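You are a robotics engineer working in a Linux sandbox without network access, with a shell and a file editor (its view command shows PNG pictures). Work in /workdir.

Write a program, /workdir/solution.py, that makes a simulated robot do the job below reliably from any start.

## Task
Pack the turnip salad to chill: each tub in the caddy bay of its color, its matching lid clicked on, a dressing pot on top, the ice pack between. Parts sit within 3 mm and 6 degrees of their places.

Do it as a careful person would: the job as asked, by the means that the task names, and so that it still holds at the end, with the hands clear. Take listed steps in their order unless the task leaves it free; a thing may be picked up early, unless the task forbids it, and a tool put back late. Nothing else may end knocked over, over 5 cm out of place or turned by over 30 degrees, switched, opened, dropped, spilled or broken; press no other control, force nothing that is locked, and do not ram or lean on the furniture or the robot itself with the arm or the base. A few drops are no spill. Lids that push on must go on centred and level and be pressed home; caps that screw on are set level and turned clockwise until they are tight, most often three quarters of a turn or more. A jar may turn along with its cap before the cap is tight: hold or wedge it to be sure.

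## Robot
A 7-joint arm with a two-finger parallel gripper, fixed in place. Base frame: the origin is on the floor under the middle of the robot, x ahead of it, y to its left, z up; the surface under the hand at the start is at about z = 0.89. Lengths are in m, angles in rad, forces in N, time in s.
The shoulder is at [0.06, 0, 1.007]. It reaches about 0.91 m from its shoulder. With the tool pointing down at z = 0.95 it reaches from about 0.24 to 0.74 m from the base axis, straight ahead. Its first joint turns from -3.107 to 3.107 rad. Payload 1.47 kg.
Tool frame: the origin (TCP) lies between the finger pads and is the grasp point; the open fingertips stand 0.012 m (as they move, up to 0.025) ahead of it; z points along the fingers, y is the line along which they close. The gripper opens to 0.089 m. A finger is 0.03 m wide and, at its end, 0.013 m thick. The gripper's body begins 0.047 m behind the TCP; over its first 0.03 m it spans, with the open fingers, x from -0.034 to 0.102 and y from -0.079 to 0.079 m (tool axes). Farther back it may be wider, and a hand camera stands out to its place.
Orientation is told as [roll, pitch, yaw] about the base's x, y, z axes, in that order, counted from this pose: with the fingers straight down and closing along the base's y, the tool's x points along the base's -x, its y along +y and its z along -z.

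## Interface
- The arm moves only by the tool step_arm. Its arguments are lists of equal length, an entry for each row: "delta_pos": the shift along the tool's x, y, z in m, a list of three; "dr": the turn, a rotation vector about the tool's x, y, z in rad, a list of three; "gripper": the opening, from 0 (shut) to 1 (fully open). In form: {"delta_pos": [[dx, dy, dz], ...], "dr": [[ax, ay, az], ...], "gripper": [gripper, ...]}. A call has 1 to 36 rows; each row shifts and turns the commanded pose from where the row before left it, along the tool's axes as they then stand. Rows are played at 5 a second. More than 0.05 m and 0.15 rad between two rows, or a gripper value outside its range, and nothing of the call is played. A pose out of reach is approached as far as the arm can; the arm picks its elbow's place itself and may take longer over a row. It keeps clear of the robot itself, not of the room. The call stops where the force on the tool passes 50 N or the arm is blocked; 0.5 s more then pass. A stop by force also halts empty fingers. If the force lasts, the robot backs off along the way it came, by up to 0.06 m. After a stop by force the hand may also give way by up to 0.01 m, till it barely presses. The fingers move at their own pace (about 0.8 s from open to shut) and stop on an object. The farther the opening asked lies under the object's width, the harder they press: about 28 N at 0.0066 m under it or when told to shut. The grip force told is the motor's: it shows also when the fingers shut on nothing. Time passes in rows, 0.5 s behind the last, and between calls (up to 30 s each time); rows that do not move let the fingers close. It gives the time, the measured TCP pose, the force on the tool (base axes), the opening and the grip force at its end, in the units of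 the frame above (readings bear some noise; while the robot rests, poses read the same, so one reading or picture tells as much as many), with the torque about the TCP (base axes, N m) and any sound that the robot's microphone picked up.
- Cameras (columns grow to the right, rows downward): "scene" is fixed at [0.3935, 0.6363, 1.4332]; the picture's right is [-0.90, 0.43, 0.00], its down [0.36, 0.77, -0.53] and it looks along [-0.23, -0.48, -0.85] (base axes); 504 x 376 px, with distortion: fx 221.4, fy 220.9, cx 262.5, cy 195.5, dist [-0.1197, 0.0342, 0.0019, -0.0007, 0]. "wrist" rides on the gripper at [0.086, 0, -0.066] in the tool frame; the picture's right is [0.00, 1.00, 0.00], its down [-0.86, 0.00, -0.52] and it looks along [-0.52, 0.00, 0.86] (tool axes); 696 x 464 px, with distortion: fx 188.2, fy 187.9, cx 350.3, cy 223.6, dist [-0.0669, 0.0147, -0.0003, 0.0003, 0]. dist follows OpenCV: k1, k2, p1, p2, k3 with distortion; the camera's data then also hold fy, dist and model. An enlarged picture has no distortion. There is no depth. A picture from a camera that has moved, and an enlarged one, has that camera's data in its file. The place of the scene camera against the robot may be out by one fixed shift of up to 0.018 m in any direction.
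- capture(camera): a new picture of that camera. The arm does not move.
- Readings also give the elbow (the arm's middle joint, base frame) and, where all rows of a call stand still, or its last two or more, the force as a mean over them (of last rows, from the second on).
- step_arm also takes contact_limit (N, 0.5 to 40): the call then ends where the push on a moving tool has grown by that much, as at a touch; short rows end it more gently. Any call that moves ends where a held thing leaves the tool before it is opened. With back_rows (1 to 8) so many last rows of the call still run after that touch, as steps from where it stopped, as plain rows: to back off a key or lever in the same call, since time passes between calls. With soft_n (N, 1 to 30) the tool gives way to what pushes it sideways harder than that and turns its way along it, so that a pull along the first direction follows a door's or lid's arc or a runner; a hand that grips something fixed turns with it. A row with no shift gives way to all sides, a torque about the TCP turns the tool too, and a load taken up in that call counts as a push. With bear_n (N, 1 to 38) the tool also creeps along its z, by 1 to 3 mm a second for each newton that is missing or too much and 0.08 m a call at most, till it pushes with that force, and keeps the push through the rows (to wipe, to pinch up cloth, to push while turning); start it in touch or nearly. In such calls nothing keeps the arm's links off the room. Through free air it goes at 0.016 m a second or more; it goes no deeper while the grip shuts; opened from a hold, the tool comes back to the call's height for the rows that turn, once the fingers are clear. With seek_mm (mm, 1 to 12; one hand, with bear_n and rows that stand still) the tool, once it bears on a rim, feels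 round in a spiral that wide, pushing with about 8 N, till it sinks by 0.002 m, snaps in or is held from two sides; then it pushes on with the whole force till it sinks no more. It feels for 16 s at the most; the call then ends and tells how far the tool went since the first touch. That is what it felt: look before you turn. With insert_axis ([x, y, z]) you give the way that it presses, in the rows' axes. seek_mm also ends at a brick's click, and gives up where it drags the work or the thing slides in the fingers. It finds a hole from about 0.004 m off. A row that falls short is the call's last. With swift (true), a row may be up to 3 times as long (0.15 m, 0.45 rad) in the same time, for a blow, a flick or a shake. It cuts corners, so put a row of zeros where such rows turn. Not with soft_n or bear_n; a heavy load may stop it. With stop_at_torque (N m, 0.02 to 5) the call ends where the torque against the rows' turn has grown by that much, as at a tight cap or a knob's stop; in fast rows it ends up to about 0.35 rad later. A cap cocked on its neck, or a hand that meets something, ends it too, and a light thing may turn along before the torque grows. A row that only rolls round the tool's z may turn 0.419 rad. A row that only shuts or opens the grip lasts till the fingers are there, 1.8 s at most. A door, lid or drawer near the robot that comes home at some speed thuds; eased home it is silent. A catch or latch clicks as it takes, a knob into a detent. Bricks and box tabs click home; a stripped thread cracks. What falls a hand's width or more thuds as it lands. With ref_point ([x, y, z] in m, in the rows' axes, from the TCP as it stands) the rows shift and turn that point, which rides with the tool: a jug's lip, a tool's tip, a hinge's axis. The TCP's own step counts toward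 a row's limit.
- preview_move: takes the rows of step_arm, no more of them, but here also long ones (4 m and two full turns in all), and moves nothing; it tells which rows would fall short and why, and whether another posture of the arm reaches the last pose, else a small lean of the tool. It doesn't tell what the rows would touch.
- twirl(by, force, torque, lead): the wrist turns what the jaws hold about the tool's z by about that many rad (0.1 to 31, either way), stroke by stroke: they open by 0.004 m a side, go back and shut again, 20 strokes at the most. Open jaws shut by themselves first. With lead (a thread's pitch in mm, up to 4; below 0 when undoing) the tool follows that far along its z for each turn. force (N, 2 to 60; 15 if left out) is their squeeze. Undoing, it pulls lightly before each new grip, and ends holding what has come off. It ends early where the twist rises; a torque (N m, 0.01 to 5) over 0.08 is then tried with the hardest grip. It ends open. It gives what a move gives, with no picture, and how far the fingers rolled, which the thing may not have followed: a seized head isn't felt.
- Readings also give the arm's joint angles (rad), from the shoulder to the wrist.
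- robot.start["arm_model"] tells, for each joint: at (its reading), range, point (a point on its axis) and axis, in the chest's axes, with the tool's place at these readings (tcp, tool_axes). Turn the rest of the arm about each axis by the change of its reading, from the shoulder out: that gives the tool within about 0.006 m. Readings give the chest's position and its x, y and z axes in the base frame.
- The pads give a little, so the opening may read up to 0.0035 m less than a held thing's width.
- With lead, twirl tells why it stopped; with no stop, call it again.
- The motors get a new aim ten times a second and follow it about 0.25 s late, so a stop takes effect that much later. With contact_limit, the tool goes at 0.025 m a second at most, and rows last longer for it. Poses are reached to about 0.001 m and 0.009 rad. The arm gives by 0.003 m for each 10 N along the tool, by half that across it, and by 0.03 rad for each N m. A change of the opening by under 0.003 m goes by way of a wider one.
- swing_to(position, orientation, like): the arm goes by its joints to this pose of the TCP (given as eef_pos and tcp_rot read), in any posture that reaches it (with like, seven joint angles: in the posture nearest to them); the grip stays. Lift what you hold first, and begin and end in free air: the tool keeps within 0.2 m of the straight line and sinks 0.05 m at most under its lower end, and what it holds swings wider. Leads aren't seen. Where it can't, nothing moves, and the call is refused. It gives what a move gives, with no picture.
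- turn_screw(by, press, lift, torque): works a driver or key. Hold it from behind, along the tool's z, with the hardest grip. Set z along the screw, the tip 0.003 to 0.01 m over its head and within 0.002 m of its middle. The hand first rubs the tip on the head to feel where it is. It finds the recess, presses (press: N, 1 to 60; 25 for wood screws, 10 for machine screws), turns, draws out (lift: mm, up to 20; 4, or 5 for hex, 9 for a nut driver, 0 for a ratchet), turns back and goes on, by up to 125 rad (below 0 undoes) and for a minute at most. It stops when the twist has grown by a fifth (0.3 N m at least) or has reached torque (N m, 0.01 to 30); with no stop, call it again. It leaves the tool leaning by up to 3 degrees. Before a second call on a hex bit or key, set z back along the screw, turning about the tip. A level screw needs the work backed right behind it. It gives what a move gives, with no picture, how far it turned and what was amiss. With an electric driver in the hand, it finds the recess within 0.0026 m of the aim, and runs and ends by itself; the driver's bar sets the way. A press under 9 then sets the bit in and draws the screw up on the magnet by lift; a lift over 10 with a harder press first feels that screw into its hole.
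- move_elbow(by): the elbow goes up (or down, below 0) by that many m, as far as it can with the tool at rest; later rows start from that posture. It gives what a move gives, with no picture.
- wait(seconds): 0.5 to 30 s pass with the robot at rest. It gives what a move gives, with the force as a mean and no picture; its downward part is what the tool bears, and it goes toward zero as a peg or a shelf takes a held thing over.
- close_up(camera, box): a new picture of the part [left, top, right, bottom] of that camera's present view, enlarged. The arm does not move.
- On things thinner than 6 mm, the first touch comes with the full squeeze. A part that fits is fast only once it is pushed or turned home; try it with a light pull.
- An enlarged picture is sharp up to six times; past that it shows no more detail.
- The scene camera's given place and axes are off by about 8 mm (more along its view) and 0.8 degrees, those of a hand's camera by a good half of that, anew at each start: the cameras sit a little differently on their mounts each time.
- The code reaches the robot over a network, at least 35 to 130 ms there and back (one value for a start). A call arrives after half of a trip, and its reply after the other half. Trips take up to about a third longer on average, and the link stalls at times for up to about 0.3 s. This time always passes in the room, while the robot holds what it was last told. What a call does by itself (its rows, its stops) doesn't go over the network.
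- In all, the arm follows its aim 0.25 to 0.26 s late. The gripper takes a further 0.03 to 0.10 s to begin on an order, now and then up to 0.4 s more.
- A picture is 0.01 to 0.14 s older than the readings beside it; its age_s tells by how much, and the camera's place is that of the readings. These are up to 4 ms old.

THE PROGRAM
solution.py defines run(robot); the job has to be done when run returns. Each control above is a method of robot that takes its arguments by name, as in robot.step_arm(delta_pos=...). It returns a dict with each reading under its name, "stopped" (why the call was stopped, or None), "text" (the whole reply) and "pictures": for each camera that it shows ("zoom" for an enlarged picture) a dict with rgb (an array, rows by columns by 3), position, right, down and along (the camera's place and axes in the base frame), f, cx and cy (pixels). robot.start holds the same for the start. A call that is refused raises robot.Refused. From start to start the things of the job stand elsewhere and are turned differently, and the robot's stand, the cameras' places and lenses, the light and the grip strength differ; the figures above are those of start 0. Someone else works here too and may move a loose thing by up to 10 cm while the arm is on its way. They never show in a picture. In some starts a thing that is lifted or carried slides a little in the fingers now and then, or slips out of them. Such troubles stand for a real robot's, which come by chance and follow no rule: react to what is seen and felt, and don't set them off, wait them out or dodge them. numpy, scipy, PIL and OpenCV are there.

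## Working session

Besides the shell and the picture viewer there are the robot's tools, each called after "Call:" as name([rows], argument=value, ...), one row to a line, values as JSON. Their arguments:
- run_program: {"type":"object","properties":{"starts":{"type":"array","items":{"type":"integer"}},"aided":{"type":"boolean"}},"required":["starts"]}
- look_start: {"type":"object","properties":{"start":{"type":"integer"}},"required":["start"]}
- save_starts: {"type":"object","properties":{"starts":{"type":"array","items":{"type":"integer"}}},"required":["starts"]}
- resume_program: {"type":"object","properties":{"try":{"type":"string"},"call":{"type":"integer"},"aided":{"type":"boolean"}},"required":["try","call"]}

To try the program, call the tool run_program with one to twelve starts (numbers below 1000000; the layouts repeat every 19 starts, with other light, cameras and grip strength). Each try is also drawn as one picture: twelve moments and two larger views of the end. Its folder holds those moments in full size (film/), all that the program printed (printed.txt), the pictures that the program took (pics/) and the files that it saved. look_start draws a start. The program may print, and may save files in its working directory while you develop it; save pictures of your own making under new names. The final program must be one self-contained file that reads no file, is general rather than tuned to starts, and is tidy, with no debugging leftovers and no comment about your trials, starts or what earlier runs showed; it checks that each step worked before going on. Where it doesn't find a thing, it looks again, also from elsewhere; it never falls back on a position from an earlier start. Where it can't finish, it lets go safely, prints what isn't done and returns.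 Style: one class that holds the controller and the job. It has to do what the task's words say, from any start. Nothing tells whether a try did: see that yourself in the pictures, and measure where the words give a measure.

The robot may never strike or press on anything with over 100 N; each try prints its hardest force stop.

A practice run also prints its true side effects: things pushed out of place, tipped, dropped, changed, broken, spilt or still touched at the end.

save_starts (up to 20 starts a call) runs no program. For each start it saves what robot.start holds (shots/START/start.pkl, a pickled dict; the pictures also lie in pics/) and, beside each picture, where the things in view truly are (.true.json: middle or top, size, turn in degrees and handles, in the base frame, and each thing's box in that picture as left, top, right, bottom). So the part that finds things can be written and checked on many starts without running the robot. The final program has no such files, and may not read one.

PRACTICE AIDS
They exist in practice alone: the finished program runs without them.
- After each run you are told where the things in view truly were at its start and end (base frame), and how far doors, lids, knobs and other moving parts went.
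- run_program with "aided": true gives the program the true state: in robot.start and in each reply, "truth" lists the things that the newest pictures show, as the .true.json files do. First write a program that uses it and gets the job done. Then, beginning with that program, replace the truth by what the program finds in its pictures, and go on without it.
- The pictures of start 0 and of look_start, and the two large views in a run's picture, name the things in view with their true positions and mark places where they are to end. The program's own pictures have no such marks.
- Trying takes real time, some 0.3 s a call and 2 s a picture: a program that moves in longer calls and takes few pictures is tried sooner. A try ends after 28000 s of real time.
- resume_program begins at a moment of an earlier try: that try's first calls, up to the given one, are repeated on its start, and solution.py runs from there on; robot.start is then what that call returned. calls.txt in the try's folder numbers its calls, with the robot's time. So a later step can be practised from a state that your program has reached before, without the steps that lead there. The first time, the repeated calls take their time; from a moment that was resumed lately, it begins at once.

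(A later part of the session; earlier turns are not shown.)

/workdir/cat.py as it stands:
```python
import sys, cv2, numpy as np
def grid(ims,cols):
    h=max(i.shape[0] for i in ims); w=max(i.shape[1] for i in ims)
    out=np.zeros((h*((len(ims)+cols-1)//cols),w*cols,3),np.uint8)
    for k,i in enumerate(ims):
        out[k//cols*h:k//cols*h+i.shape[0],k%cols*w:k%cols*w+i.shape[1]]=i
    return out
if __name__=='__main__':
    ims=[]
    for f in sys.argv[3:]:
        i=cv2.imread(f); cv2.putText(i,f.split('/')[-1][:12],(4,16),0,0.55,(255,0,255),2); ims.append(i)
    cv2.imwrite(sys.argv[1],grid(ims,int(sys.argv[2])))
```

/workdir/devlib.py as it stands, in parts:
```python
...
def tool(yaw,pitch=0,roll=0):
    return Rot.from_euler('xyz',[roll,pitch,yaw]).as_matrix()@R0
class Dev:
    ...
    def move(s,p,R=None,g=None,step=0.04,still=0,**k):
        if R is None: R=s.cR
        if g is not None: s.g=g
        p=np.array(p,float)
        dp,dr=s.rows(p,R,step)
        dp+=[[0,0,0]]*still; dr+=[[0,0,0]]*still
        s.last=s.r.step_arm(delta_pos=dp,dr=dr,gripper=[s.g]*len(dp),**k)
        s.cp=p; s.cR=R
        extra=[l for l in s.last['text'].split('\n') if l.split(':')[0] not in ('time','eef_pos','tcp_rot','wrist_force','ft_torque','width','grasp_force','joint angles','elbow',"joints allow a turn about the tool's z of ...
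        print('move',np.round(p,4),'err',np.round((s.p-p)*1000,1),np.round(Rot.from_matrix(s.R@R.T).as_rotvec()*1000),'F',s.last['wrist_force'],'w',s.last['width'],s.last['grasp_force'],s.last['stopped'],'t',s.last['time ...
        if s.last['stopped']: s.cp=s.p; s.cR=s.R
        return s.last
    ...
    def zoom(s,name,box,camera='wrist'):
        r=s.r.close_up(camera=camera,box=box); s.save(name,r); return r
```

View /workdir/v/a.png

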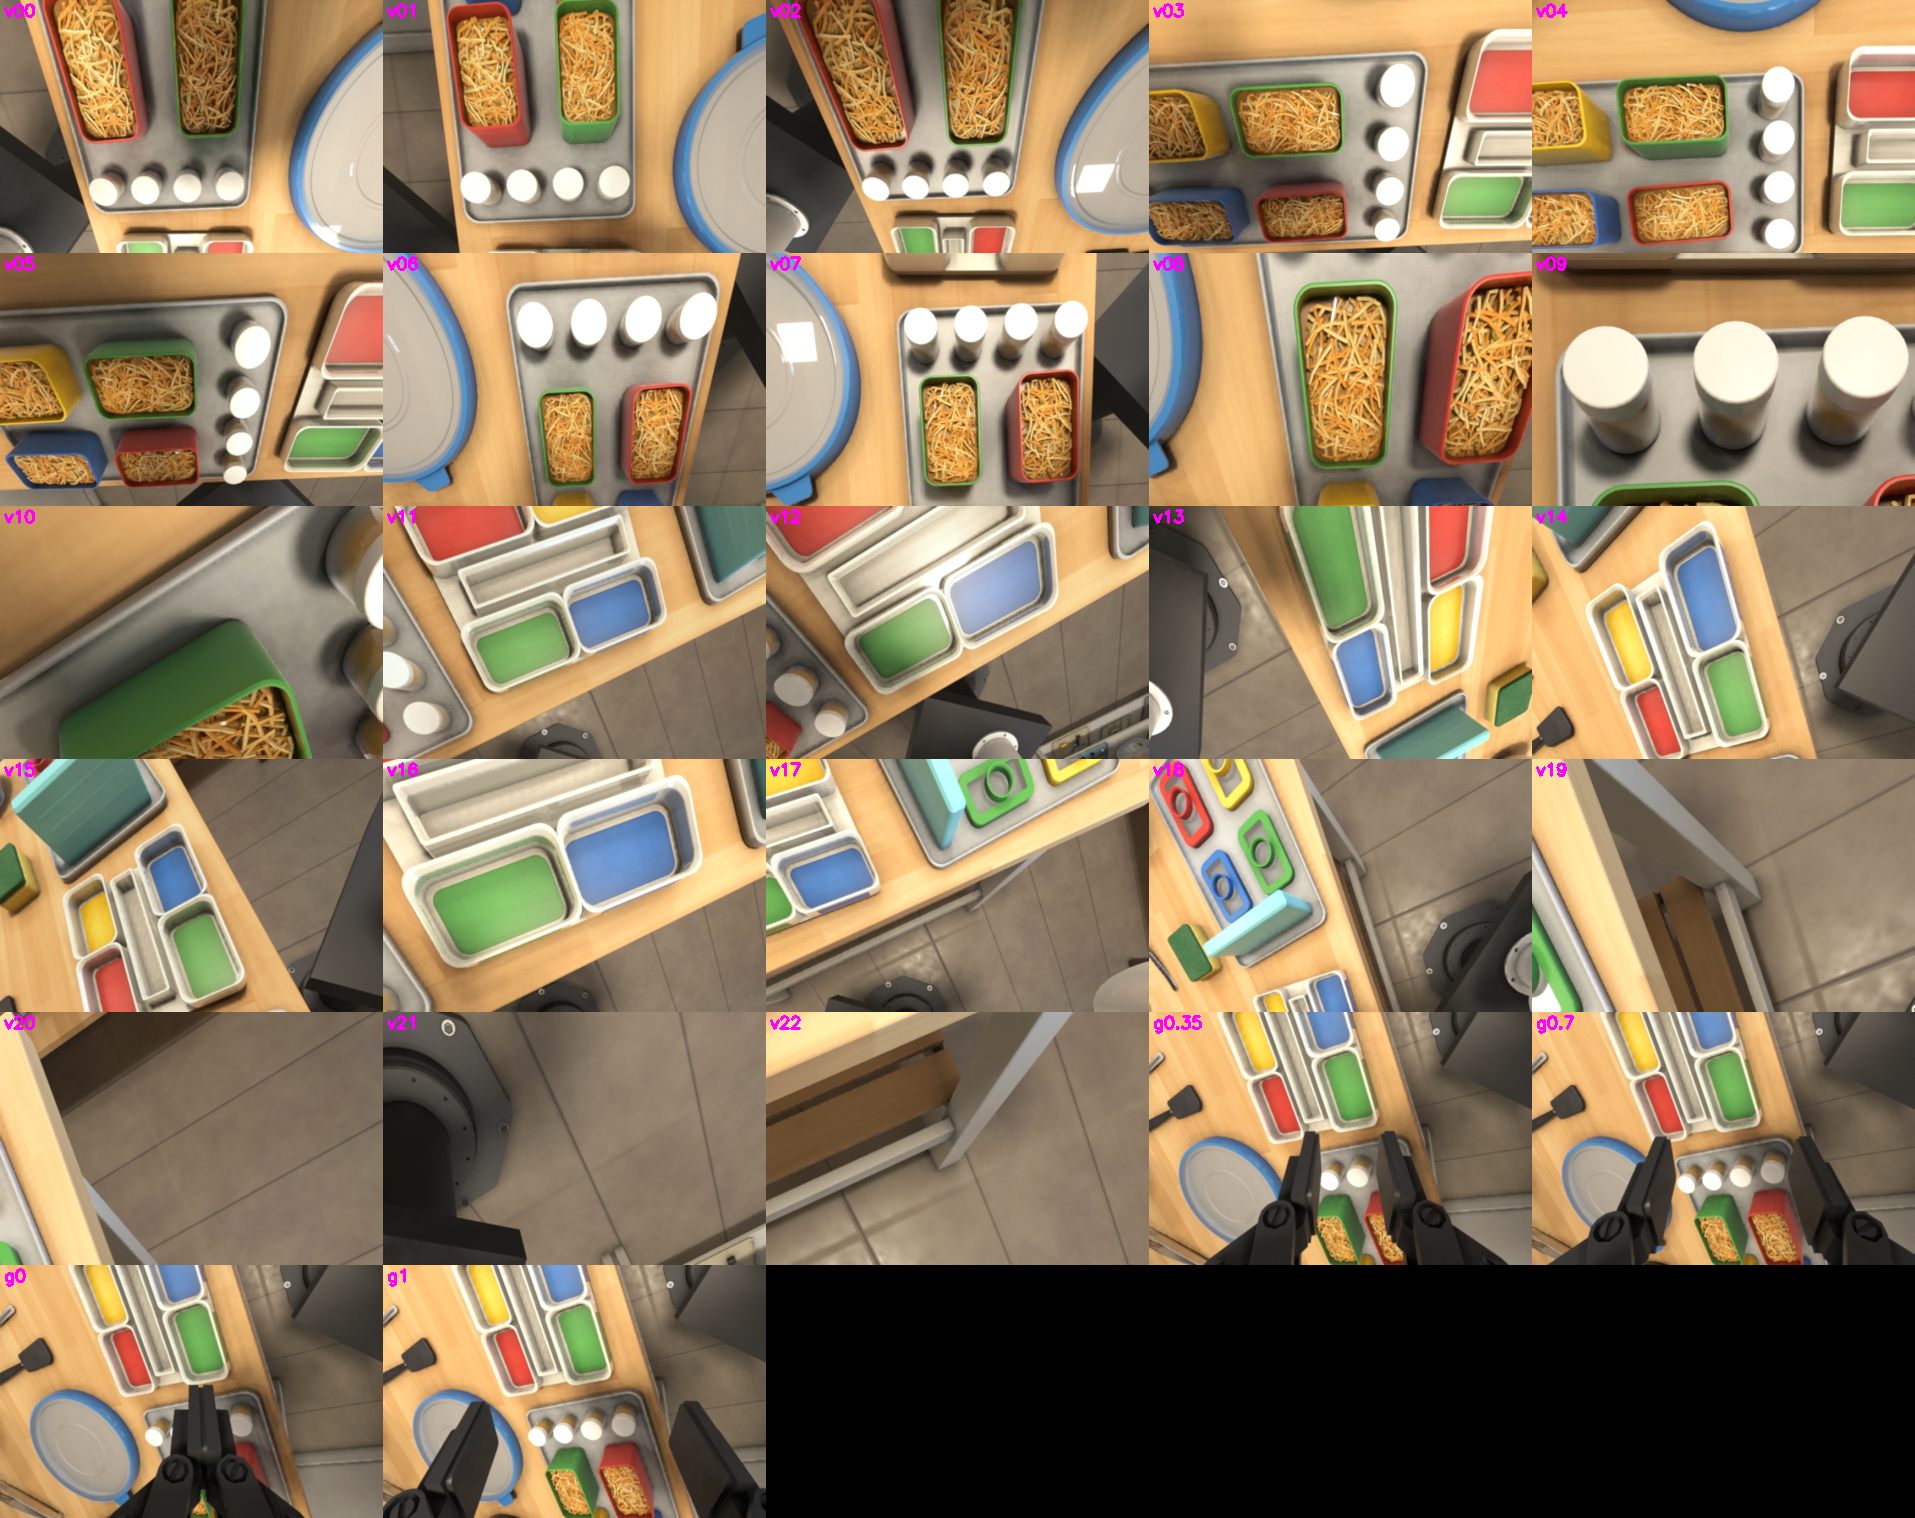

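```bash
cd /workdir; cat > ba.py <<'E'
import pickle,glob,cv2,sys,numpy as np,itertools
from scipy.spatial.transform import Rotation as Rot
from scipy.optimize import least_squares
R0=np.diag([-1.,1,-1])
def load(f):
    r=pickle.load(open(f,'rb')); z=r['pictures']['zoom']
    R=np.stack([z['right'],z['down'],z['along']],1); u,_,vt=np.linalg.svd(R); R=u@vt
    return dict(im=z['rgb'],R=R,p=np.array(z['position']),f=z['f'],c=np.array([z['cx'],z['cy']]),state=r.get('state'))
def corr(v,x):
    return v['R']@Rot.from_rotvec(x[3:6]).as_matrix(), v['p']+v['R']@x[:3]
def ortho(v,c,z,half,res,x=np.zeros(6),yaw=0):
    R,p=corr(v,x)
    hx,hy=(half,half) if np.isscalar(half) else half
    ca,sa=np.cos(yaw),np.sin(yaw)
    e1=np.array([ca,sa,0]); e2=np.array([sa,-ca,0])
    o=np.array([c[0],c[1],z])-hx*e1-hy*e2
    K=np.array([[v['f'],0,v['c'][0]],[0,v['f'],v['c'][1]],[0,0,1]])
    H=K@R.T@np.stack([e1*res,e2*res,o-p],1)
    return cv2.warpPerspective(v['im'],H,(int(2*hx/res)+1,int(2*hy/res)+1),flags=cv2.WARP_INVERSE_MAP|cv2.INTER_CUBIC),H
def solve(V,c,z,half,extra=False,verbose=True):
    sift=cv2.SIFT_create(contrastThreshold=0.02)
    F=[]
    for v in V:
        o,H=ortho(v,c,z,half,0.0004)
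        k,d=sift.detectAndCompute(cv2.cvtColor(o,cv2.COLOR_RGB2GRAY),None)
        q=np.array([a.pt for a in k])-0.25
        F.append((q,d,cv2.perspectiveTransform(q[None],H)[0]))
    M=[]
    for i,j in itertools.combinations(range(len(V)),2):
        m=cv2.BFMatcher().knnMatch(F[i][1],F[j][1],k=2)
        m=[a for a,b in m if a.distance<0.7*b.distance and np.linalg.norm(F[i][0][a.queryIdx]-F[j][0][a.trainIdx])<100]
        if len(m)>8: M.append((i,j,F[i][2][[a.queryIdx for a in m]],F[j][2][[a.trainIdx for a in m]]))
    def rays(v,x,uv):
        R,p=corr(v,x)
        n=(uv-v['c'])/v['f']
        if len(x)>6: n=n*(1+x[6])*(1+x[7]*(n**2).sum(1,keepdims=True))+x[8:10]
        d=np.c_[n,np.ones(len(uv))]@R.T
        return p,d/np.linalg.norm(d,axis=1,keepdims=True)
    def res(x):
        out=[]
        for i,j,a,b in M:
            p,d=rays(V[i],x,a); q,e=rays(V[j],x,b)
            n=np.cross(d,e); n/=np.linalg.norm(n,axis=1,keepdims=True)
            out.append(n@(q-p))
        return np.concatenate(out)*1000
    x=np.zeros(10 if extra else 6)
    for s in (2,0.5,0.15):
        r=least_squares(res,x,loss='cauchy',f_scale=s,x_scale=0.001); x=r.x
    e=res(x)
    if verbose: print(len(e),'matches; med',np.median(abs(e)).round(3),'x',np.round(x*1000,2),'sd',np.round(np.sqrt(np.diag(np.linalg.inv(r.jac.T@r.jac)))*0.15*1000,2))
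    return x
if __name__=='__main__':
    V=[load(f) for f in sorted(glob.glob('runs/004_start0/v0*.pkl'))][:9]
    for v in V[:3]:
        s=v['state']; R=Rot.from_euler('xyz',s['tcp_rot']).as_matrix()@R0
        print(R.T@(v['p']-s['eef_pos']),(R.T@v['R']).T.round(4).tolist())
    c=[0.2,0.46]
    solve(V,c,0.935,0.14); solve(V,c,0.935,0.14,True)
    solve(V[:5],c,0.935,0.14); solve(V[3:],c,0.935,0.14); solve([V[0],V[1],V[4],V[6]],c,0.935,0.14);solve([V[2],V[3],V[5],V[7]],c,0.935,0.14)
E
time python3 ba.py
```

```text
[ 0.0867622   0.00127493 -0.06597496] [[0.0013, 1.0, 0.0003], [-0.8565, 0.0012, -0.5161], [-0.5161, 0.0004, 0.8565]]
[ 0.086827    0.00114821 -0.06551003] [[0.0014, 1.0, 0.0007], [-0.8573, 0.0016, -0.5148], [-0.5148, 0.0001, 0.8573]]
[ 0.08669021  0.00130587 -0.06574847] [[-0.0009, 1.0, -0.0], [-0.856, -0.0007, -0.5169], [-0.5169, -0.0004, 0.856]]
3816 matches; med 0.155 x [-4.16  1.3   0.09  1.22  2.77 -2.38] sd [0.04 0.09 0.06 0.26 0.15 0.42]
3816 matches; med 0.152 x [-4.21  0.7  -0.74 -5.02  0.39 -1.27 -6.47  0.75  2.19 -6.47] sd [0.06 0.13 0.13 0.8  0.29 0.47 0.89 0.44 0.32 0.77]
905 matches; med 0.18 x [-4.31  3.39 -4.8  -1.14  0.84  1.45] sd [0.16 0.96 1.74 0.64 0.74 1.26]
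1469 matches; med 0.146 x [-4.45  1.25  0.3   1.58  3.24 -0.65] sd [0.12 0.16 0.09 0.46 0.19 1.03]
616 matches; med 0.147 x [ -3.75 -16.33  29.39  -4.1   -3.8    9.01] sd [0.17 1.87 3.17 1.03 1.21 2.72]
784 matches; med 0.135 x [-3.24 -9.14 19.02  1.93  2.7  -6.89] sd [0.09 1.79 3.28 0.65 1.18 1.86]
real	0m43.536s
user	0m49.795s
sys	0m2.451s
```

```bash
cd /workdir; cat > ba2.py <<'E'
from ba import *
import scipy.sparse as sp
def tracks(V,c,z,half):
    sift=cv2.SIFT_create(contrastThreshold=0.02)
    F=[]
    for v in V:
        o,H=ortho(v,c,z,half,0.0004)
        k,d=sift.detectAndCompute(cv2.cvtColor(o,cv2.COLOR_RGB2GRAY),None)
        q=np.array([a.pt for a in k])-0.25
        F.append((q,d,cv2.perspectiveTransform(q[None],H)[0]))
    par={}
    def find(a):
        while par.setdefault(a,a)!=a: a=par[a]
        return a
    for i,j in itertools.combinations(range(len(V)),2):
        m=cv2.BFMatcher().knnMatch(F[i][1],F[j][1],k=2)
        for a,b in m:
            if a.distance<0.65*b.distance and np.linalg.norm(F[i][0][a.queryIdx]-F[j][0][a.trainIdx])<100:
                par[find((i,a.queryIdx))]=find((j,a.trainIdx))
    G={}
    for a in list(par): G.setdefault(find(a),[]).append(a)
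    G=[g for g in G.values() if len(g)>=3 and len(set(i for i,_ in g))==len(g)]
    ti=np.array([t for t,g in enumerate(G) for _ in g]); vi=np.array([i for g in G for i,_ in g]); uv=np.array([F[i][2][k] for g in G for i,k in g])
    return ti,vi,uv
def ba(V,ti,vi,uv,perview=None,extra=False):
    n=len(V); nt=ti.max()+1
    f=np.array([v['f'] for v in V])[vi]; c=np.array([v['c'] for v in V])[vi]
    nn=(uv-c)/f[:,None]
    def res(x):
        P=[corr(v,x[:6]+(x[10+6*i:16+6*i] if perview else 0)) for i,v in enumerate(V)]
        R=np.array([a for a,b in P])[vi]; p=np.array([b for a,b in P])[vi]
        m=nn*(1+x[6])*(1+x[7]*(nn**2).sum(1,keepdims=True))+x[8:10] if extra else nn
        d=np.einsum('nij,nj->ni',R,np.c_[m,np.ones(len(m))]); d/=np.linalg.norm(d,axis=1,keepdims=True)
        A=np.eye(3)-d[:,:,None]*d[:,None]
        S=np.zeros((nt,3,3)); b=np.zeros((nt,3)); np.add.at(S,ti,A); np.add.at(b,ti,np.einsum('nij,nj->ni',A,p))
        X=np.linalg.solve(S,b[...,None])[...,0]
        q=np.einsum('nji,nj->ni',R,X[ti]-p)
        e=((q[:,:2]/q[:,2:]-m)*400).ravel()
        pr=[x[6:10]*(10 if extra else 1e4)]
        if perview: pr.append((x[10:].reshape(-1,6)/([perview[0]]*3+[perview[1]]*3)).ravel()*0.1)
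        return np.concatenate([e]+pr)
    x=np.zeros(10+(6*n if perview else 0))
    for s in (2,0.4):
        r=least_squares(res,x,loss='cauchy',f_scale=s,x_scale=0.001,max_nfev=20); x=r.x
    print(nt,'tracks med px',np.median(abs(res(x))).round(3),np.round(x[:10]*1000,2))
    if perview: print(np.round(x[10:].reshape(-1,6)*1000,2))
    return x
if __name__=='__main__':
    V=[load(f) for f in sorted(glob.glob('runs/004_start0/v0*.pkl'))][:9]
    T=tracks(V,[0.2,0.46],0.935,0.14)
    ba(V,*T); ba(V,*T,extra=True); ba(V,*T,perview=(0.0005,0.002))
E
time python3 ba2.py
```

```text
464 tracks med px 0.19 [-4.21  1.08  0.28  0.83  2.58 -1.5   0.    0.    0.    0.  ]
464 tracks med px 0.181 [-4.18  0.8  -0.93 -4.27  0.7  -1.54 -8.29 -0.38  1.97 -6.75]
464 tracks med px 0.158 [-4.18  1.52 -0.08  1.62  1.26  0.16  0.   -0.   -0.   -0.  ]
[[-0.38 -0.26  0.23 -0.58  0.05  1.27]
 [-0.32 -0.24 -0.36 -2.33  0.63  1.32]
 [ 0.48  0.15  0.05  1.53 -1.04 -1.48]
 [-0.2   0.21 -0.08  0.62  0.94  0.04]
 [ 0.68  0.16  0.27  1.15 -2.98 -0.05]
 [ 0.07 -0.29 -0.18 -0.38  0.04 -0.24]
 [-0.19  0.4   0.05  1.34  0.95  0.3 ]
 [ 0.16 -0.06  0.06 -0.31  0.31 -0.84]
 [-0.21 -0.07 -0.04 -1.14  0.76 -0.3 ]]
real	0m13.885s
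user	0m19.812s
sys	0m0.789s
```

```bash
cd /workdir; cat > reach.py <<'E'
import json,numpy as np
S=np.array([0.06,0,1.007])
def stretch(p,z):
    w=p-0.2468*z-S
    a=w@z; r=np.linalg.norm(w-a*z)
    return np.hypot(a,r-0.076)
def need(p,ang,lim):
    for t in range(0,70):
        a=np.radians(t); z=np.array([np.cos(ang)*np.sin(a),np.sin(ang)*np.sin(a),-np.cos(a)])
        if stretch(p,z)<lim: return t
    return 99
for s in range(19):
    T={}
    for c in ['scene','wrist']:
        for t in json.load(open(f'shots/{s}/pics/000_{c}.true.json'))['things']: T[t['name']]=t
    o=[]
    for n in ['yellow salad tub','green salad tub','blue salad tub','red tub lid','yellow tub lid','blue tub lid','green tub lid']:
        t=T[n]; p=np.array(t['centre']); p[2]=0.94 if 'salad' in n else 0.915
        y=np.radians(t['yaw']); rad=np.arctan2(p[1],p[0]-0.06)
        if np.cos(y-rad)<0: y+=np.pi
        o.append(f"{n[0]}{n[-3]} {need(p,y,0.635):2d}/{need(p,rad,0.635):2d}")
    print(s,' | '.join(o))
E
python3 reach.py
```

```text
0 yt  0/ 0 | gt  0/ 0 | bt  0/ 0 | rl  0/ 0 | yl  0/ 0 | bl  0/ 0 | gl  0/ 0
1 yt  2/ 1 | gt  0/ 0 | bt  0/ 0 | rl  7/ 4 | yl  0/ 0 | bl  0/ 0 | gl  0/ 0
2 yt  0/ 0 | gt  0/ 0 | bt  0/ 0 | rl  0/ 0 | yl  0/ 0 | bl  0/ 0 | gl  0/ 0
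3 yt  0/ 0 | gt  0/ 0 | bt  0/ 0 | rl  0/ 0 | yl  0/ 0 | bl  0/ 0 | gl  0/ 0
4 yt  0/ 0 | gt  0/ 0 | bt  0/ 0 | rl 14/10 | yl  0/ 0 | bl  0/ 0 | gl  0/ 0
5 yt 12/ 7 | gt  0/ 0 | bt  0/ 0 | rl  0/ 0 | yl  0/ 0 | bl  0/ 0 | gl  0/ 0
6 yt  0/ 0 | gt  0/ 0 | bt  0/ 0 | rl  0/ 0 | yl  0/ 0 | bl  0/ 0 | gl  0/ 0
7 yt  0/ 0 | gt  0/ 0 | bt  0/ 0 | rl 37/24 | yl 12/ 9 | bl  6/ 4 | gl  0/ 0
8 yt  7/ 4 | gt  0/ 0 | bt  0/ 0 | rl 39/20 | yl  5/ 4 | bl  8/ 4 | gl  0/ 0
9 yt  0/ 0 | gt  0/ 0 | bt  0/ 0 | rl 20/12 | yl  0/ 0 | bl  0/ 0 | gl  0/ 0
10 yt  0/ 0 | gt  0/ 0 | bt  0/ 0 | rl 56/29 | yl 17/12 | bl 19/10 | gl  0/ 0
11 yt  0/ 0 | gt  0/ 0 | bt  0/ 0 | rl  0/ 0 | yl  0/ 0 | bl  0/ 0 | gl  0/ 0
12 yt  0/ 0 | gt  0/ 0 | bt  0/ 0 | rl  1/ 1 | yl  0/ 0 | bl  0/ 0 | gl  0/ 0
13 yt  0/ 0 | gt  0/ 0 | bt  0/ 0 | rl  0/ 0 | yl  0/ 0 | bl  0/ 0 | gl  0/ 0
14 yt  0/ 0 | gt  0/ 0 | bt  0/ 0 | rl 33/24 | yl 12/10 | bl  2/ 2 | gl  0/ 0
15 yt  0/ 0 | gt  0/ 0 | bt  0/ 0 | rl  0/ 0 | yl  0/ 0 | bl  0/ 0 | gl  0/ 0
16 yt  0/ 0 | gt  0/ 0 | bt  0/ 0 | rl 17/11 | yl  0/ 0 | bl  0/ 0 | gl  0/ 0
17 yt  0/ 0 | gt  0/ 0 | bt  0/ 0 | rl  0/ 0 | yl  0/ 0 | bl  0/ 0 | gl  0/ 0
18 yt  0/ 0 | gt  0/ 0 | bt  0/ 0 | rl 17/11 | yl  0/ 0 | bl  0/ 0 | gl  0/ 0
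```

```bash
cd /workdir; python3 - <<'E'
s=open('devlib.py').read()
s=s.replace("if s.last['stopped']: s.cp","if s.last['stopped'] or 'out of reach' in s.last['text']: s.cp")
open('devlib.py','w').write(s)
E
cat > explore2.py <<'E'
def run(robot):
    d=Dev(robot)
    T={t['name']:t for t in robot.start['truth']}
    cad=np.array(T['stoneware caddy']['centre']); y=np.radians(T['stoneware caddy']['yaw'])
    u=np.array([np.cos(y),np.sin(y),0]); w=np.array([-u[1],u[0],0])
    k=[0]
    def view(c,yaw,tilt,dist,box=[200,20,500,220],roll=0):
        R=tool(yaw,tilt,roll)
        row=(box[1]+box[3])/2
        ray=np.array([-0.52,0,0.86])+(row-223.6)/188*np.array([-0.86,0,-0.52]); ray/=np.linalg.norm(ray)
        p=c-R@(np.array([0.086,0,-0.066])+ray*dist)
        d.move(p,R,still=1)
        d.zoom(f'v{k[0]:02d}',box); k[0]+=1
    tub=np.array(T['green salad tub']['centre']); pot=np.array([0.247,0.419,0.913])
    lid=np.array(T['green tub lid']['centre']); ice=np.array(T['ice pack']['centre'])
    rlid=np.array(T['yellow tub lid']['centre'])
    sm=[275,70,425,170]; lo=[275,110,425,210]
    view(cad,y,0.3,0.26); view(cad,y-1.57,0.3,0.26)
    bay=cad-0.055*u+0.057*w
    view(bay,y-1.57,0,0.19,sm); view(bay,y-1.57,0.6,0.22,sm); view(bay-0.114*w,y-1.57,0.7,0.24,sm)
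    view(cad,y-3.14,0.3,0.26)
    view(bay,y-3.14,0.0,0.19,sm); view(bay,y-3.14,0.6,0.22,sm)
    view(cad-0.06*u,y-3.14,0.0,0.19,sm)
    view(tub,y-3.14,0.75,0.22,lo)
    d.move(cad+[0,0,0.2],tool(y-3.14))
    view(ice+[0,0,0.04],y-3.14,0,0.22); view(ice,y-3.14,0.7,0.3);
    d.move(ice+[0,0,0.2],tool(y-3.14))
    view(lid,y-3.14,0,0.22,sm); view(rlid,y-3.14,0.0,0.17,sm); view(rlid,y-3.14,0.6,0.2,lo)
    d.move(rlid+[0,0,0.15],tool(y-1.57))
    view(rlid,y-1.57,0.0,0.17,sm);view(rlid,y-1.57,0.75,0.19,lo); view(ice,y-1.57,0.6,0.3)
    d.move(cad+[0,0,0.2],tool(y-1.57))
    d.move([0.45,0.45,1.12],tool(y-1.13),still=2)
    d.zoom('s0',[60,100,360,330],'scene')
    d.move([0.45,0.40,1.02],tool(y-1.13+0.7),still=2)
    d.zoom('s1',[60,100,360,330],'scene')
    d.move(cad+[0,0,0.15],tool(y))
    for dx in (0.002,0.001,0.0005,0.0005,-0.0005,-0.0005,-0.001,-0.002,0.01,-0.01):
        d.move(d.cp+[dx,0,0]); print(d.last['joint angles'])
    for dx in (-0.02,-0.01,-0.005,-0.002,-0.002,-0.001,0.001,0.002,0.02):
        d.move(d.cp+[0,0,dx]); print(d.last['joint angles'])
    for i in range(3):
        d.move(d.cp,still=2)
E
cat devlib.py explore2.py > solution.py
cat > sheet.py <<'E'
import pickle,glob,cv2,sys
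from cat import grid
ims=[]
sc=float(sys.argv[1]); cols=int(sys.argv[2])
for f in sys.argv[3:]:
    if f.endswith('png'): i=cv2.imread(f)
    else: i=list(pickle.load(open(f,'rb'))['pictures'].values())[0]['rgb'][:,:,::-1].copy()
    i=cv2.resize(i,None,fx=sc,fy=sc,interpolation=cv2.INTER_AREA if sc<1 else cv2.INTER_CUBIC)
    cv2.putText(i,f.split('/')[-1][:-4],(4,16),0,0.55,(255,0,255),2); ims.append(i)
cv2.imwrite('v/a.png',grid(ims,cols))
E
```

```text
(no output)
```

Call:
run_program(starts=[0], aided=true)

```text
start 0: the program ran to its end; ended at 71 s after 67 calls; force stops 0; side effects: none; picture: runs/005_start0/film.png
truly, at the start (base frame, m): stoneware caddy middle [0.364, 0.283, 0.905], turned -48.0 degrees; red salad tub middle [0.129, 0.442, 0.92], turned -44.0 degrees; dressing pot middle [0.18, 0.354, 0.913], turned -46.0 degrees; yellow salad tub middle [0.103, 0.6, 0.92], turned -45.0 degrees; dressing pot middle [0.214, 0.387, 0.913], turned -46.0 degrees; green salad tub middle [0.194, 0.506, 0.92], turned -46.0 degrees; dressing pot middle [0.247, 0.419, 0.913], turned -46.0 degrees; blue salad tub middle [0.037, 0.535, 0.92], turned -47.0 degrees; dressing pot middle [0.281, 0.452, 0.913], turned -46.0 degrees; ice pack middle [0.511, 0.137, 0.937], turned 49.0 degrees; red tub lid middle [0.718, 0.02, 0.904], turned -42.0 degrees; yellow tub lid middle [0.657, -0.051, 0.904], turned -41.0 degrees; green tub lid middle [0.555, 0.037, 0.904], turned -40.0 degrees; blue tub lid middle [0.616, 0.108, 0.904], turned -39.0 degrees; tub tray middle [0.138, 0.497, 0.896], turned -46.0 degrees; salad bowl lid middle [0.405, 0.616, 0.9], turned 155.0 degrees
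truly, at the end (base frame, m): stoneware caddy middle [0.364, 0.283, 0.905], turned -48.0 degrees; red salad tub middle [0.129, 0.442, 0.92], turned -44.0 degrees; dressing pot middle [0.18, 0.354, 0.913], turned -46.0 degrees; yellow salad tub middle [0.103, 0.6, 0.92], turned -45.0 degrees; dressing pot middle [0.214, 0.387, 0.913], turned -46.0 degrees; green salad tub middle [0.194, 0.506, 0.92], turned -46.0 degrees; dressing pot middle [0.247, 0.419, 0.913], turned -46.0 degrees; blue salad tub middle [0.037, 0.535, 0.92], turned -47.0 degrees; dressing pot middle [0.281, 0.452, 0.913], turned -46.0 degrees; ice pack middle [0.511, 0.137, 0.937], turned 49.0 degrees; red tub lid middle [0.718, 0.02, 0.904], turned -42.0 degrees; yellow tub lid middle [0.657, -0.051, 0.904], turned -41.0 degrees; green tub lid middle [0.555, 0.037, 0.904], turned -40.0 degrees; blue tub lid middle [0.616, 0.108, 0.904], turned -39.0 degrees; sponge middle [0.658, 0.247, 0.906]; tub tray middle [0.138, 0.497, 0.896], turned -46.0 degrees
truly, parts that move: processor speed dial turns from 0 (shut) to 100 (open) degrees: 0 at the start, 0 to 0 on the way, 0 at the end
.745]
move [0.366 0.283 1.055] err [ 0.7 -0.6  0.1] [ 4. -2. -0.] F [-0.1, -0.3, 0.1] w 0.0888 0.1 None t 58.5 []
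[-0.124, -0.307, 0.75, 2.011, 0.215, 1.36, -1.747]
move [0.364 0.283 1.055] err [ 0.4 -0.4 -0.9] [ 4. -2. -0.] F [0.1, 0.0, 0.4] w 0.0888 0.1 None t 59.3 []
[-0.12, -0.316, 0.749, 2.019, 0.22, 1.358, -1.747]
move [0.374 0.283 1.055] err [ 0.  -0.1 -0.7] [ 4. -2. -0.] F [-0.1, -0.3, 0.2] w 0.0888 0.1 None t 60.1 []
[-0.131, -0.281, 0.756, 1.995, 0.197, 1.354, -1.74]
move [0.364 0.283 1.055] err [ 0.9  0.7 -1.3] [ 4. -2. -0.] F [0.5, 0.4, 0.7] w 0.0888 0.1 None t 60.9 []
[-0.117, -0.309, 0.749, 2.016, 0.215, 1.356, -1.742]
move [0.364 0.283 1.035] err [ 0.   0.9 -0.2] [ 4. -2. -0.] F [-0.5, -0.6, -0.8] w 0.0888 0.0 None t 61.6 []
[-0.11, -0.307, 0.756, 2.068, 0.218, 1.304, -1.74]
move [0.364 0.283 1.025] err [-0.8 -0.3  0. ] [ 4. -2. -0.] F [-0.2, -0.1, -0.6] w 0.0888 0.1 None t 62.4 []
[-0.105, -0.309, 0.754, 2.098, 0.222, 1.276, -1.744]
move [0.364 0.283 1.02 ] err [-0.5  0.1  0.5] [ 4. -2. -0.] F [0.5, -0.3, 0.1] w 0.0888 0.1 None t 63.2 []
[-0.105, -0.307, 0.756, 2.11, 0.222, 1.262, -1.742]
move [0.364 0.283 1.018] err [-0.9 -1.2  0.2] [ 4. -2. -0.] F [-0.1, 0.6, 0.7] w 0.0888 0.1 None t 64.0 []
[-0.103, -0.309, 0.754, 2.119, 0.223, 1.257, -1.745]
move [0.364 0.283 1.016] err [-0.9 -0.8  1.3] [ 4. -2. -0.] F [1.8, -0.2, -0.3] w 0.0888 0.1 None t 64.8 []
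[-0.103, -0.309, 0.756, 2.121, 0.222, 1.253, -1.745]
move [0.364 0.283 1.015] err [-0.5 -1.1 -0.3] [ 4. -2. -0.] F [-0.2, 0.2, -0.4] w 0.0888 0.0 None t 65.5 []
[-0.103, -0.305, 0.757, 2.126, 0.222, 1.246, -1.744]
move [0.364 0.283 1.016] err [-0.2  0.  -0.1] [ 4. -2. -0.] F [-0.4, -0.1, 0.2] w 0.0888 0.0 None t 66.3 []
[-0.103, -0.304, 0.759, 2.121, 0.22, 1.248, -1.742]
move [0.364 0.283 1.018] err [-0.4  0.  -0.9] [ 4. -2. -0.] F [0.0, -0.3, 0.7] w 0.0888 0.1 None t 67.1 []
[-0.103, -0.304, 0.757, 2.119, 0.22, 1.251, -1.742]
move [0.364 0.283 1.038] err [-0.5  0.6 -1.4] [ 6. -3. -0.] F [0.5, 0.2, -0.6] w 0.0888 0.2 None t 67.9 []
[-0.099, -0.309, 0.744, 2.066, 0.216, 1.307, -1.74]
move [0.364 0.283 1.038] err [-0.4  0.6 -1.4] [ 4. -2. -0.] F [0.0, -0.5, 0.0] w 0.0888 0.1 None t 69.0 ['mean force: [0.12, 0.21, 0.17]']
move [0.364 0.283 1.038] err [-0.4  0.6 -1.4] [ 4. -2. -0.] F [0.1, 0.8, 0.2] w 0.0888 0.1 None t 70.2 ['mean force: [0.1, 0.02, 0.32]']
move [0.364 0.283 1.038] err [-0.4  0.6 -1.4] [ 4. -2. -0.] F [-0.7, 0.3, -0.5] w 0.0888 0.1 None t 71.4 ['mean force: [-0.03, -0.1, -0.04]']
```

```bash
cd /workdir; sed 's/F .*None//' runs/005_start0/printed.txt | cut -c1-150; python3 sheet.py 0.7 4 runs/005_start0/v*.pkl runs/005_start0/s?.pkl
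```

```text
move [0.4506 0.1868 1.0678] err [-0.2  2.9  0.7] [1. 2. 0.]  t 2.2 []
move [0.2679 0.1963 1.0678] err [-0.2  2.4 -0.9] [ 2. -2.  1.]  t 5.5 []
move [0.3114 0.3095 1.0288] err [-1.   0.2 -0.4] [ 1.  1. -1.]  t 7.2 []
move [0.2578 0.2612 0.9884] err [ 0.5 -0.3  0.9] [-2. -3.  0.]  t 9.0 []
move [0.1583 0.1716 0.9887] err [ 1.1 -0.5 -1.9] [ 3. -2.  1.]  t 12.5 []
move [0.2772 0.3791 1.0678] err [ 1.3 -0.8 -0.4] [-3. -3.  1.]  t 15.8 []
move [0.317  0.4202 1.0288] err [-0.9 -1.  -1. ] [ 1. -4.  6.]  t 17.3 []
move [0.2686 0.4737 0.9884] err [-0.  -0.8 -1. ] [ 1. -4. -1.]  t 19.2 []
move [0.2713 0.3857 1.0288] err [-2.2 -0.7 -1.6] [-1.  1.  6.]  t 21.1 []
move [0.1071 0.6022 1.0026] err [ 25.2 -35.3   3.9] [89. 81.  2.]  t 23.3 ['out of reach, approached as far as the arm can: row 6 (row 6: the arm is s
move [0.364 0.283 1.105] err [ 0.   0.4 -1.7] [2. 2. 6.]  t 26.3 []
move [0.4593 0.1943 1.1308] err [-0.7  0.5 -0.1] [0. 0. 3.]  t 27.9 []
move [0.3721 0.2907 1.0681] err [ 0.5  1.1 -0. ] [ 1. -1.  3.]  t 29.7 []
move [0.511 0.137 1.137] err [-0.3 -2.1  1.1] [ 2. -2.  3.]  t 31.6 []
move [0.5033 0.0943 1.0578] err [ 0.8  0.5 -1.7] [ 1. -3. -1.]  t 33.0 []
move [0.6039 0.0078 1.0079] err [-0.7  1.9 -0.6] [ 1. -3. -0.]  t 34.6 []
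move [0.5844 0.0294 0.9865] err [-1.2  0.1 -0.7] [ 4.  0. -2.]  t 36.5 []
move [ 0.657 -0.051  1.054] err [0.4 0.9 1.1] [-0. -4. -0.]  t 39.7 []
move [ 0.5982 -0.104   1.0079] err [ 1.2  0.7 -0.7] [ 1. -6.  1.]  t 41.0 []
move [ 0.5721 -0.1276  0.9608] err [-0.4  0.4  0.2] [ 0. -0.  3.]  t 43.1 []
move [0.3677 0.0077 1.0882] err [ 0.3 -3.1  1.2] [ 0. -5.  0.]  t 45.4 []
move [0.364 0.283 1.105] err [ 0.2  0.8 -0.9] [ 2. -5. -4.]  t 47.5 []
move [0.45 0.45 1.12] err [ 1.4 -0.6 -0.1] [-2. -4.  1.]  t 49.4 ['mean force: [0.03, -0.23, 0.23]']
move [0.45 0.4  1.02] err [-0.2  1.   1.6] [-4. -4.  1.]  t 51.5 ['mean force: [-0.03, -0.01, -0.25]']
move [0.364 0.283 1.055] err [-2.  -0.4  0.4] [ 3. -0. -0.]  t 53.1 []
move [0.366 0.283 1.055] err [-0.1 -0.1  0.5] [ 4. -2. -0.]  t 53.9 []
[-0.124, -0.311, 0.75, 2.011, 0.216, 1.361, -1.747]
move [0.367 0.283 1.055] err [-0.1 -0.7  0. ] [ 4. -2. -0.]  t 54.6 []
[-0.126, -0.307, 0.75, 2.011, 0.215, 1.36, -1.747]
move [0.3675 0.283  1.055 ] err [ 0.7 -0.2  0. ] [ 4. -2. -0.]  t 55.4 []
[-0.127, -0.302, 0.752, 2.007, 0.211, 1.36, -1.745]
move [0.368 0.283 1.055] err [ 0.2 -0.2  0.1] [ 4. -2. -0.]  t 56.2 []
[-0.127, -0.302, 0.752, 2.007, 0.211, 1.36, -1.745]
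move [0.3675 0.283  1.055 ] err [ 0.7 -0.2  0.1] [ 4. -2. -0.]  t 57.0 []
[-0.127, -0.302, 0.752, 2.007, 0.211, 1.36, -1.745]
move [0.367 0.283 1.055] err [ 1.2 -0.1  0. ] [ 4. -2. -0.]  t 57.8 []
[-0.127, -0.302, 0.752, 2.007, 0.211, 1.36, -1.745]
move [0.366 0.283 1.055] err [ 0.7 -0.6  0.1] [ 4. -2. -0.]  t 58.5 []
[-0.124, -0.307, 0.75, 2.011, 0.215, 1.36, -1.747]
move [0.364 0.283 1.055] err [ 0.4 -0.4 -0.9] [ 4. -2. -0.]  t 59.3 []
[-0.12, -0.316, 0.749, 2.019, 0.22, 1.358, -1.747]
move [0.374 0.283 1.055] err [ 0.  -0.1 -0.7] [ 4. -2. -0.]  t 60.1 []
[-0.131, -0.281, 0.756, 1.995, 0.197, 1.354, -1.74]
move [0.364 0.283 1.055] err [ 0.9  0.7 -1.3] [ 4. -2. -0.]  t 60.9 []
[-0.117, -0.309, 0.749, 2.016, 0.215, 1.356, -1.742]
move [0.364 0.283 1.035] err [ 0.   0.9 -0.2] [ 4. -2. -0.]  t 61.6 []
[-0.11, -0.307, 0.756, 2.068, 0.218, 1.304, -1.74]
move [0.364 0.283 1.025] err [-0.8 -0.3  0. ] [ 4. -2. -0.]  t 62.4 []
[-0.105, -0.309, 0.754, 2.098, 0.222, 1.276, -1.744]
move [0.364 0.283 1.02 ] err [-0.5  0.1  0.5] [ 4. -2. -0.]  t 63.2 []
[-0.105, -0.307, 0.756, 2.11, 0.222, 1.262, -1.742]
move [0.364 0.283 1.018] err [-0.9 -1.2  0.2] [ 4. -2. -0.]  t 64.0 []
[-0.103, -0.309, 0.754, 2.119, 0.223, 1.257, -1.745]
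move [0.364 0.283 1.016] err [-0.9 -0.8  1.3] [ 4. -2. -0.]  t 64.8 []
[-0.103, -0.309, 0.756, 2.121, 0.222, 1.253, -1.745]
move [0.364 0.283 1.015] err [-0.5 -1.1 -0.3] [ 4. -2. -0.]  t 65.5 []
[-0.103, -0.305, 0.757, 2.126, 0.222, 1.246, -1.744]
move [0.364 0.283 1.016] err [-0.2  0.  -0.1] [ 4. -2. -0.]  t 66.3 []
[-0.103, -0.304, 0.759, 2.121, 0.22, 1.248, -1.742]
move [0.364 0.283 1.018] err [-0.4  0.  -0.9] [ 4. -2. -0.]  t 67.1 []
[-0.103, -0.304, 0.757, 2.119, 0.22, 1.251, -1.742]
move [0.364 0.283 1.038] err [-0.5  0.6 -1.4] [ 6. -3. -0.]  t 67.9 []
[-0.099, -0.309, 0.744, 2.066, 0.216, 1.307, -1.74]
move [0.364 0.283 1.038] err [-0.4  0.6 -1.4] [ 4. -2. -0.]  t 69.0 ['mean force: [0.12, 0.21, 0.17]']
move [0.364 0.283 1.038] err [-0.4  0.6 -1.4] [ 4. -2. -0.]  t 70.2 ['mean force: [0.1, 0.02, 0.32]']
move [0.364 0.283 1.038] err [-0.4  0.6 -1.4] [ 4. -2. -0.]  t 71.4 ['mean force: [-0.03, -0.1, -0.04]']
```

View /workdir/v/a.png

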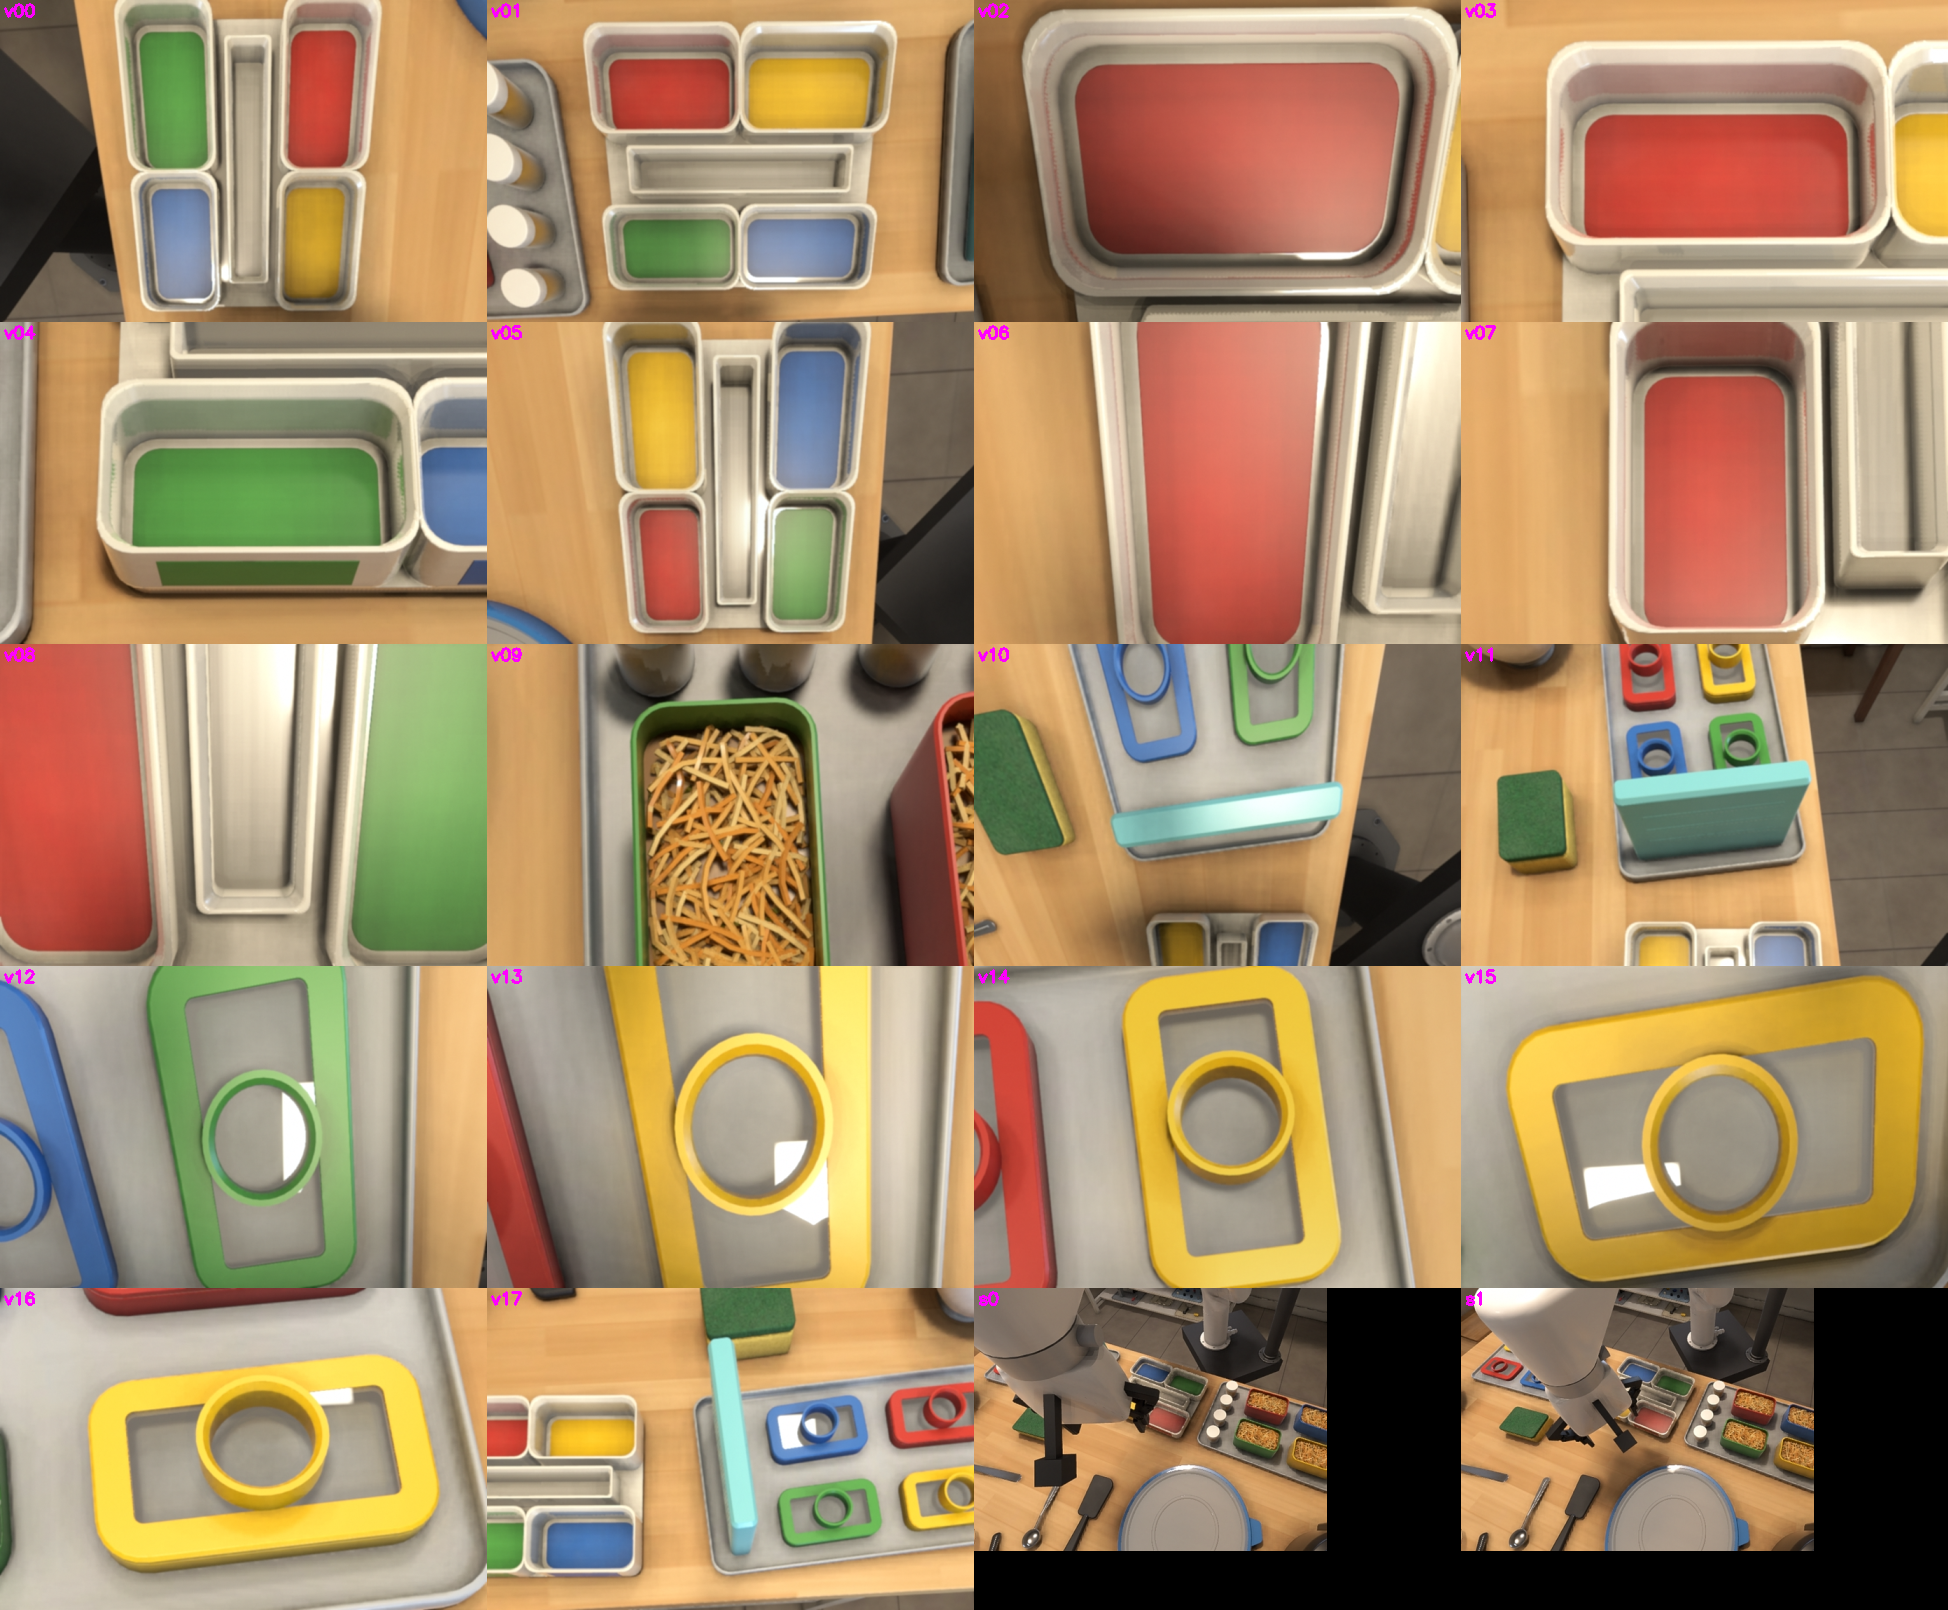

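```bash
cd /workdir; cat > geo.py <<'E'
from ba import *
from cat import grid
from scipy.ndimage import map_coordinates, gaussian_filter1d
X0=np.array([-4.2,1.1,0.28,0.83,2.58,-1.5])/1000
def L(r,i): return load(f'runs/{r:03d}_start0/v{i:02d}.pkl')
def show(v,c,z,half,res,yaw,step=10):
    o,H=ortho(v,c,z,half,res,X0,yaw); o=o[:,:,::-1].copy()
    hx,hy=half
    for k in range(-int(hx*1000)//step*step,int(hx*1000)+1,step):
        x=int(round((hx+k/1000)/res)); y=int(hy/res)
        cv2.line(o,(x,y-5),(x,y+5),(255,0,255),1); cv2.putText(o,str(k),(x-8,y+16),0,0.33,(255,0,255),1)
    for k in range(-int(hy*1000)//step*step,int(hy*1000)+1,step):
        y=int(round((hy-k/1000)/res)); x=int(hx/res)
        cv2.line(o,(x-5,y),(x+5,y),(255,0,255),1); cv2.putText(o,str(k),(x+8,y+3),0,0.33,(255,0,255),1)
    return o
if __name__=='__main__':
    y=np.radians(-48)
    ims=[show(L(5,1),[0.364,0.283],0.921,(0.12,0.1),0.0003,y),show(L(5,1),[0.364,0.283],0.895,(0.12,0.1),0.0003,y),
    show(L(5,15),[0.657,-0.051],0.905,(0.06,0.04),0.00015,np.radians(-41)),show(L(5,15),[0.657,-0.051],0.915,(0.06,0.04),0.00015,np.radians(-41)),
    show(L(4,8),[0.194,0.506],0.946,(0.06,0.04),0.00015,np.radians(-46)),show(L(5,10),[0.511,0.137],0.98,(0.09,0.03),0.000225,np.radians(49))]
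    cv2.imwrite('v/a.png',grid(ims,2))
E
python3 geo.py
```

```text
(no output)
```

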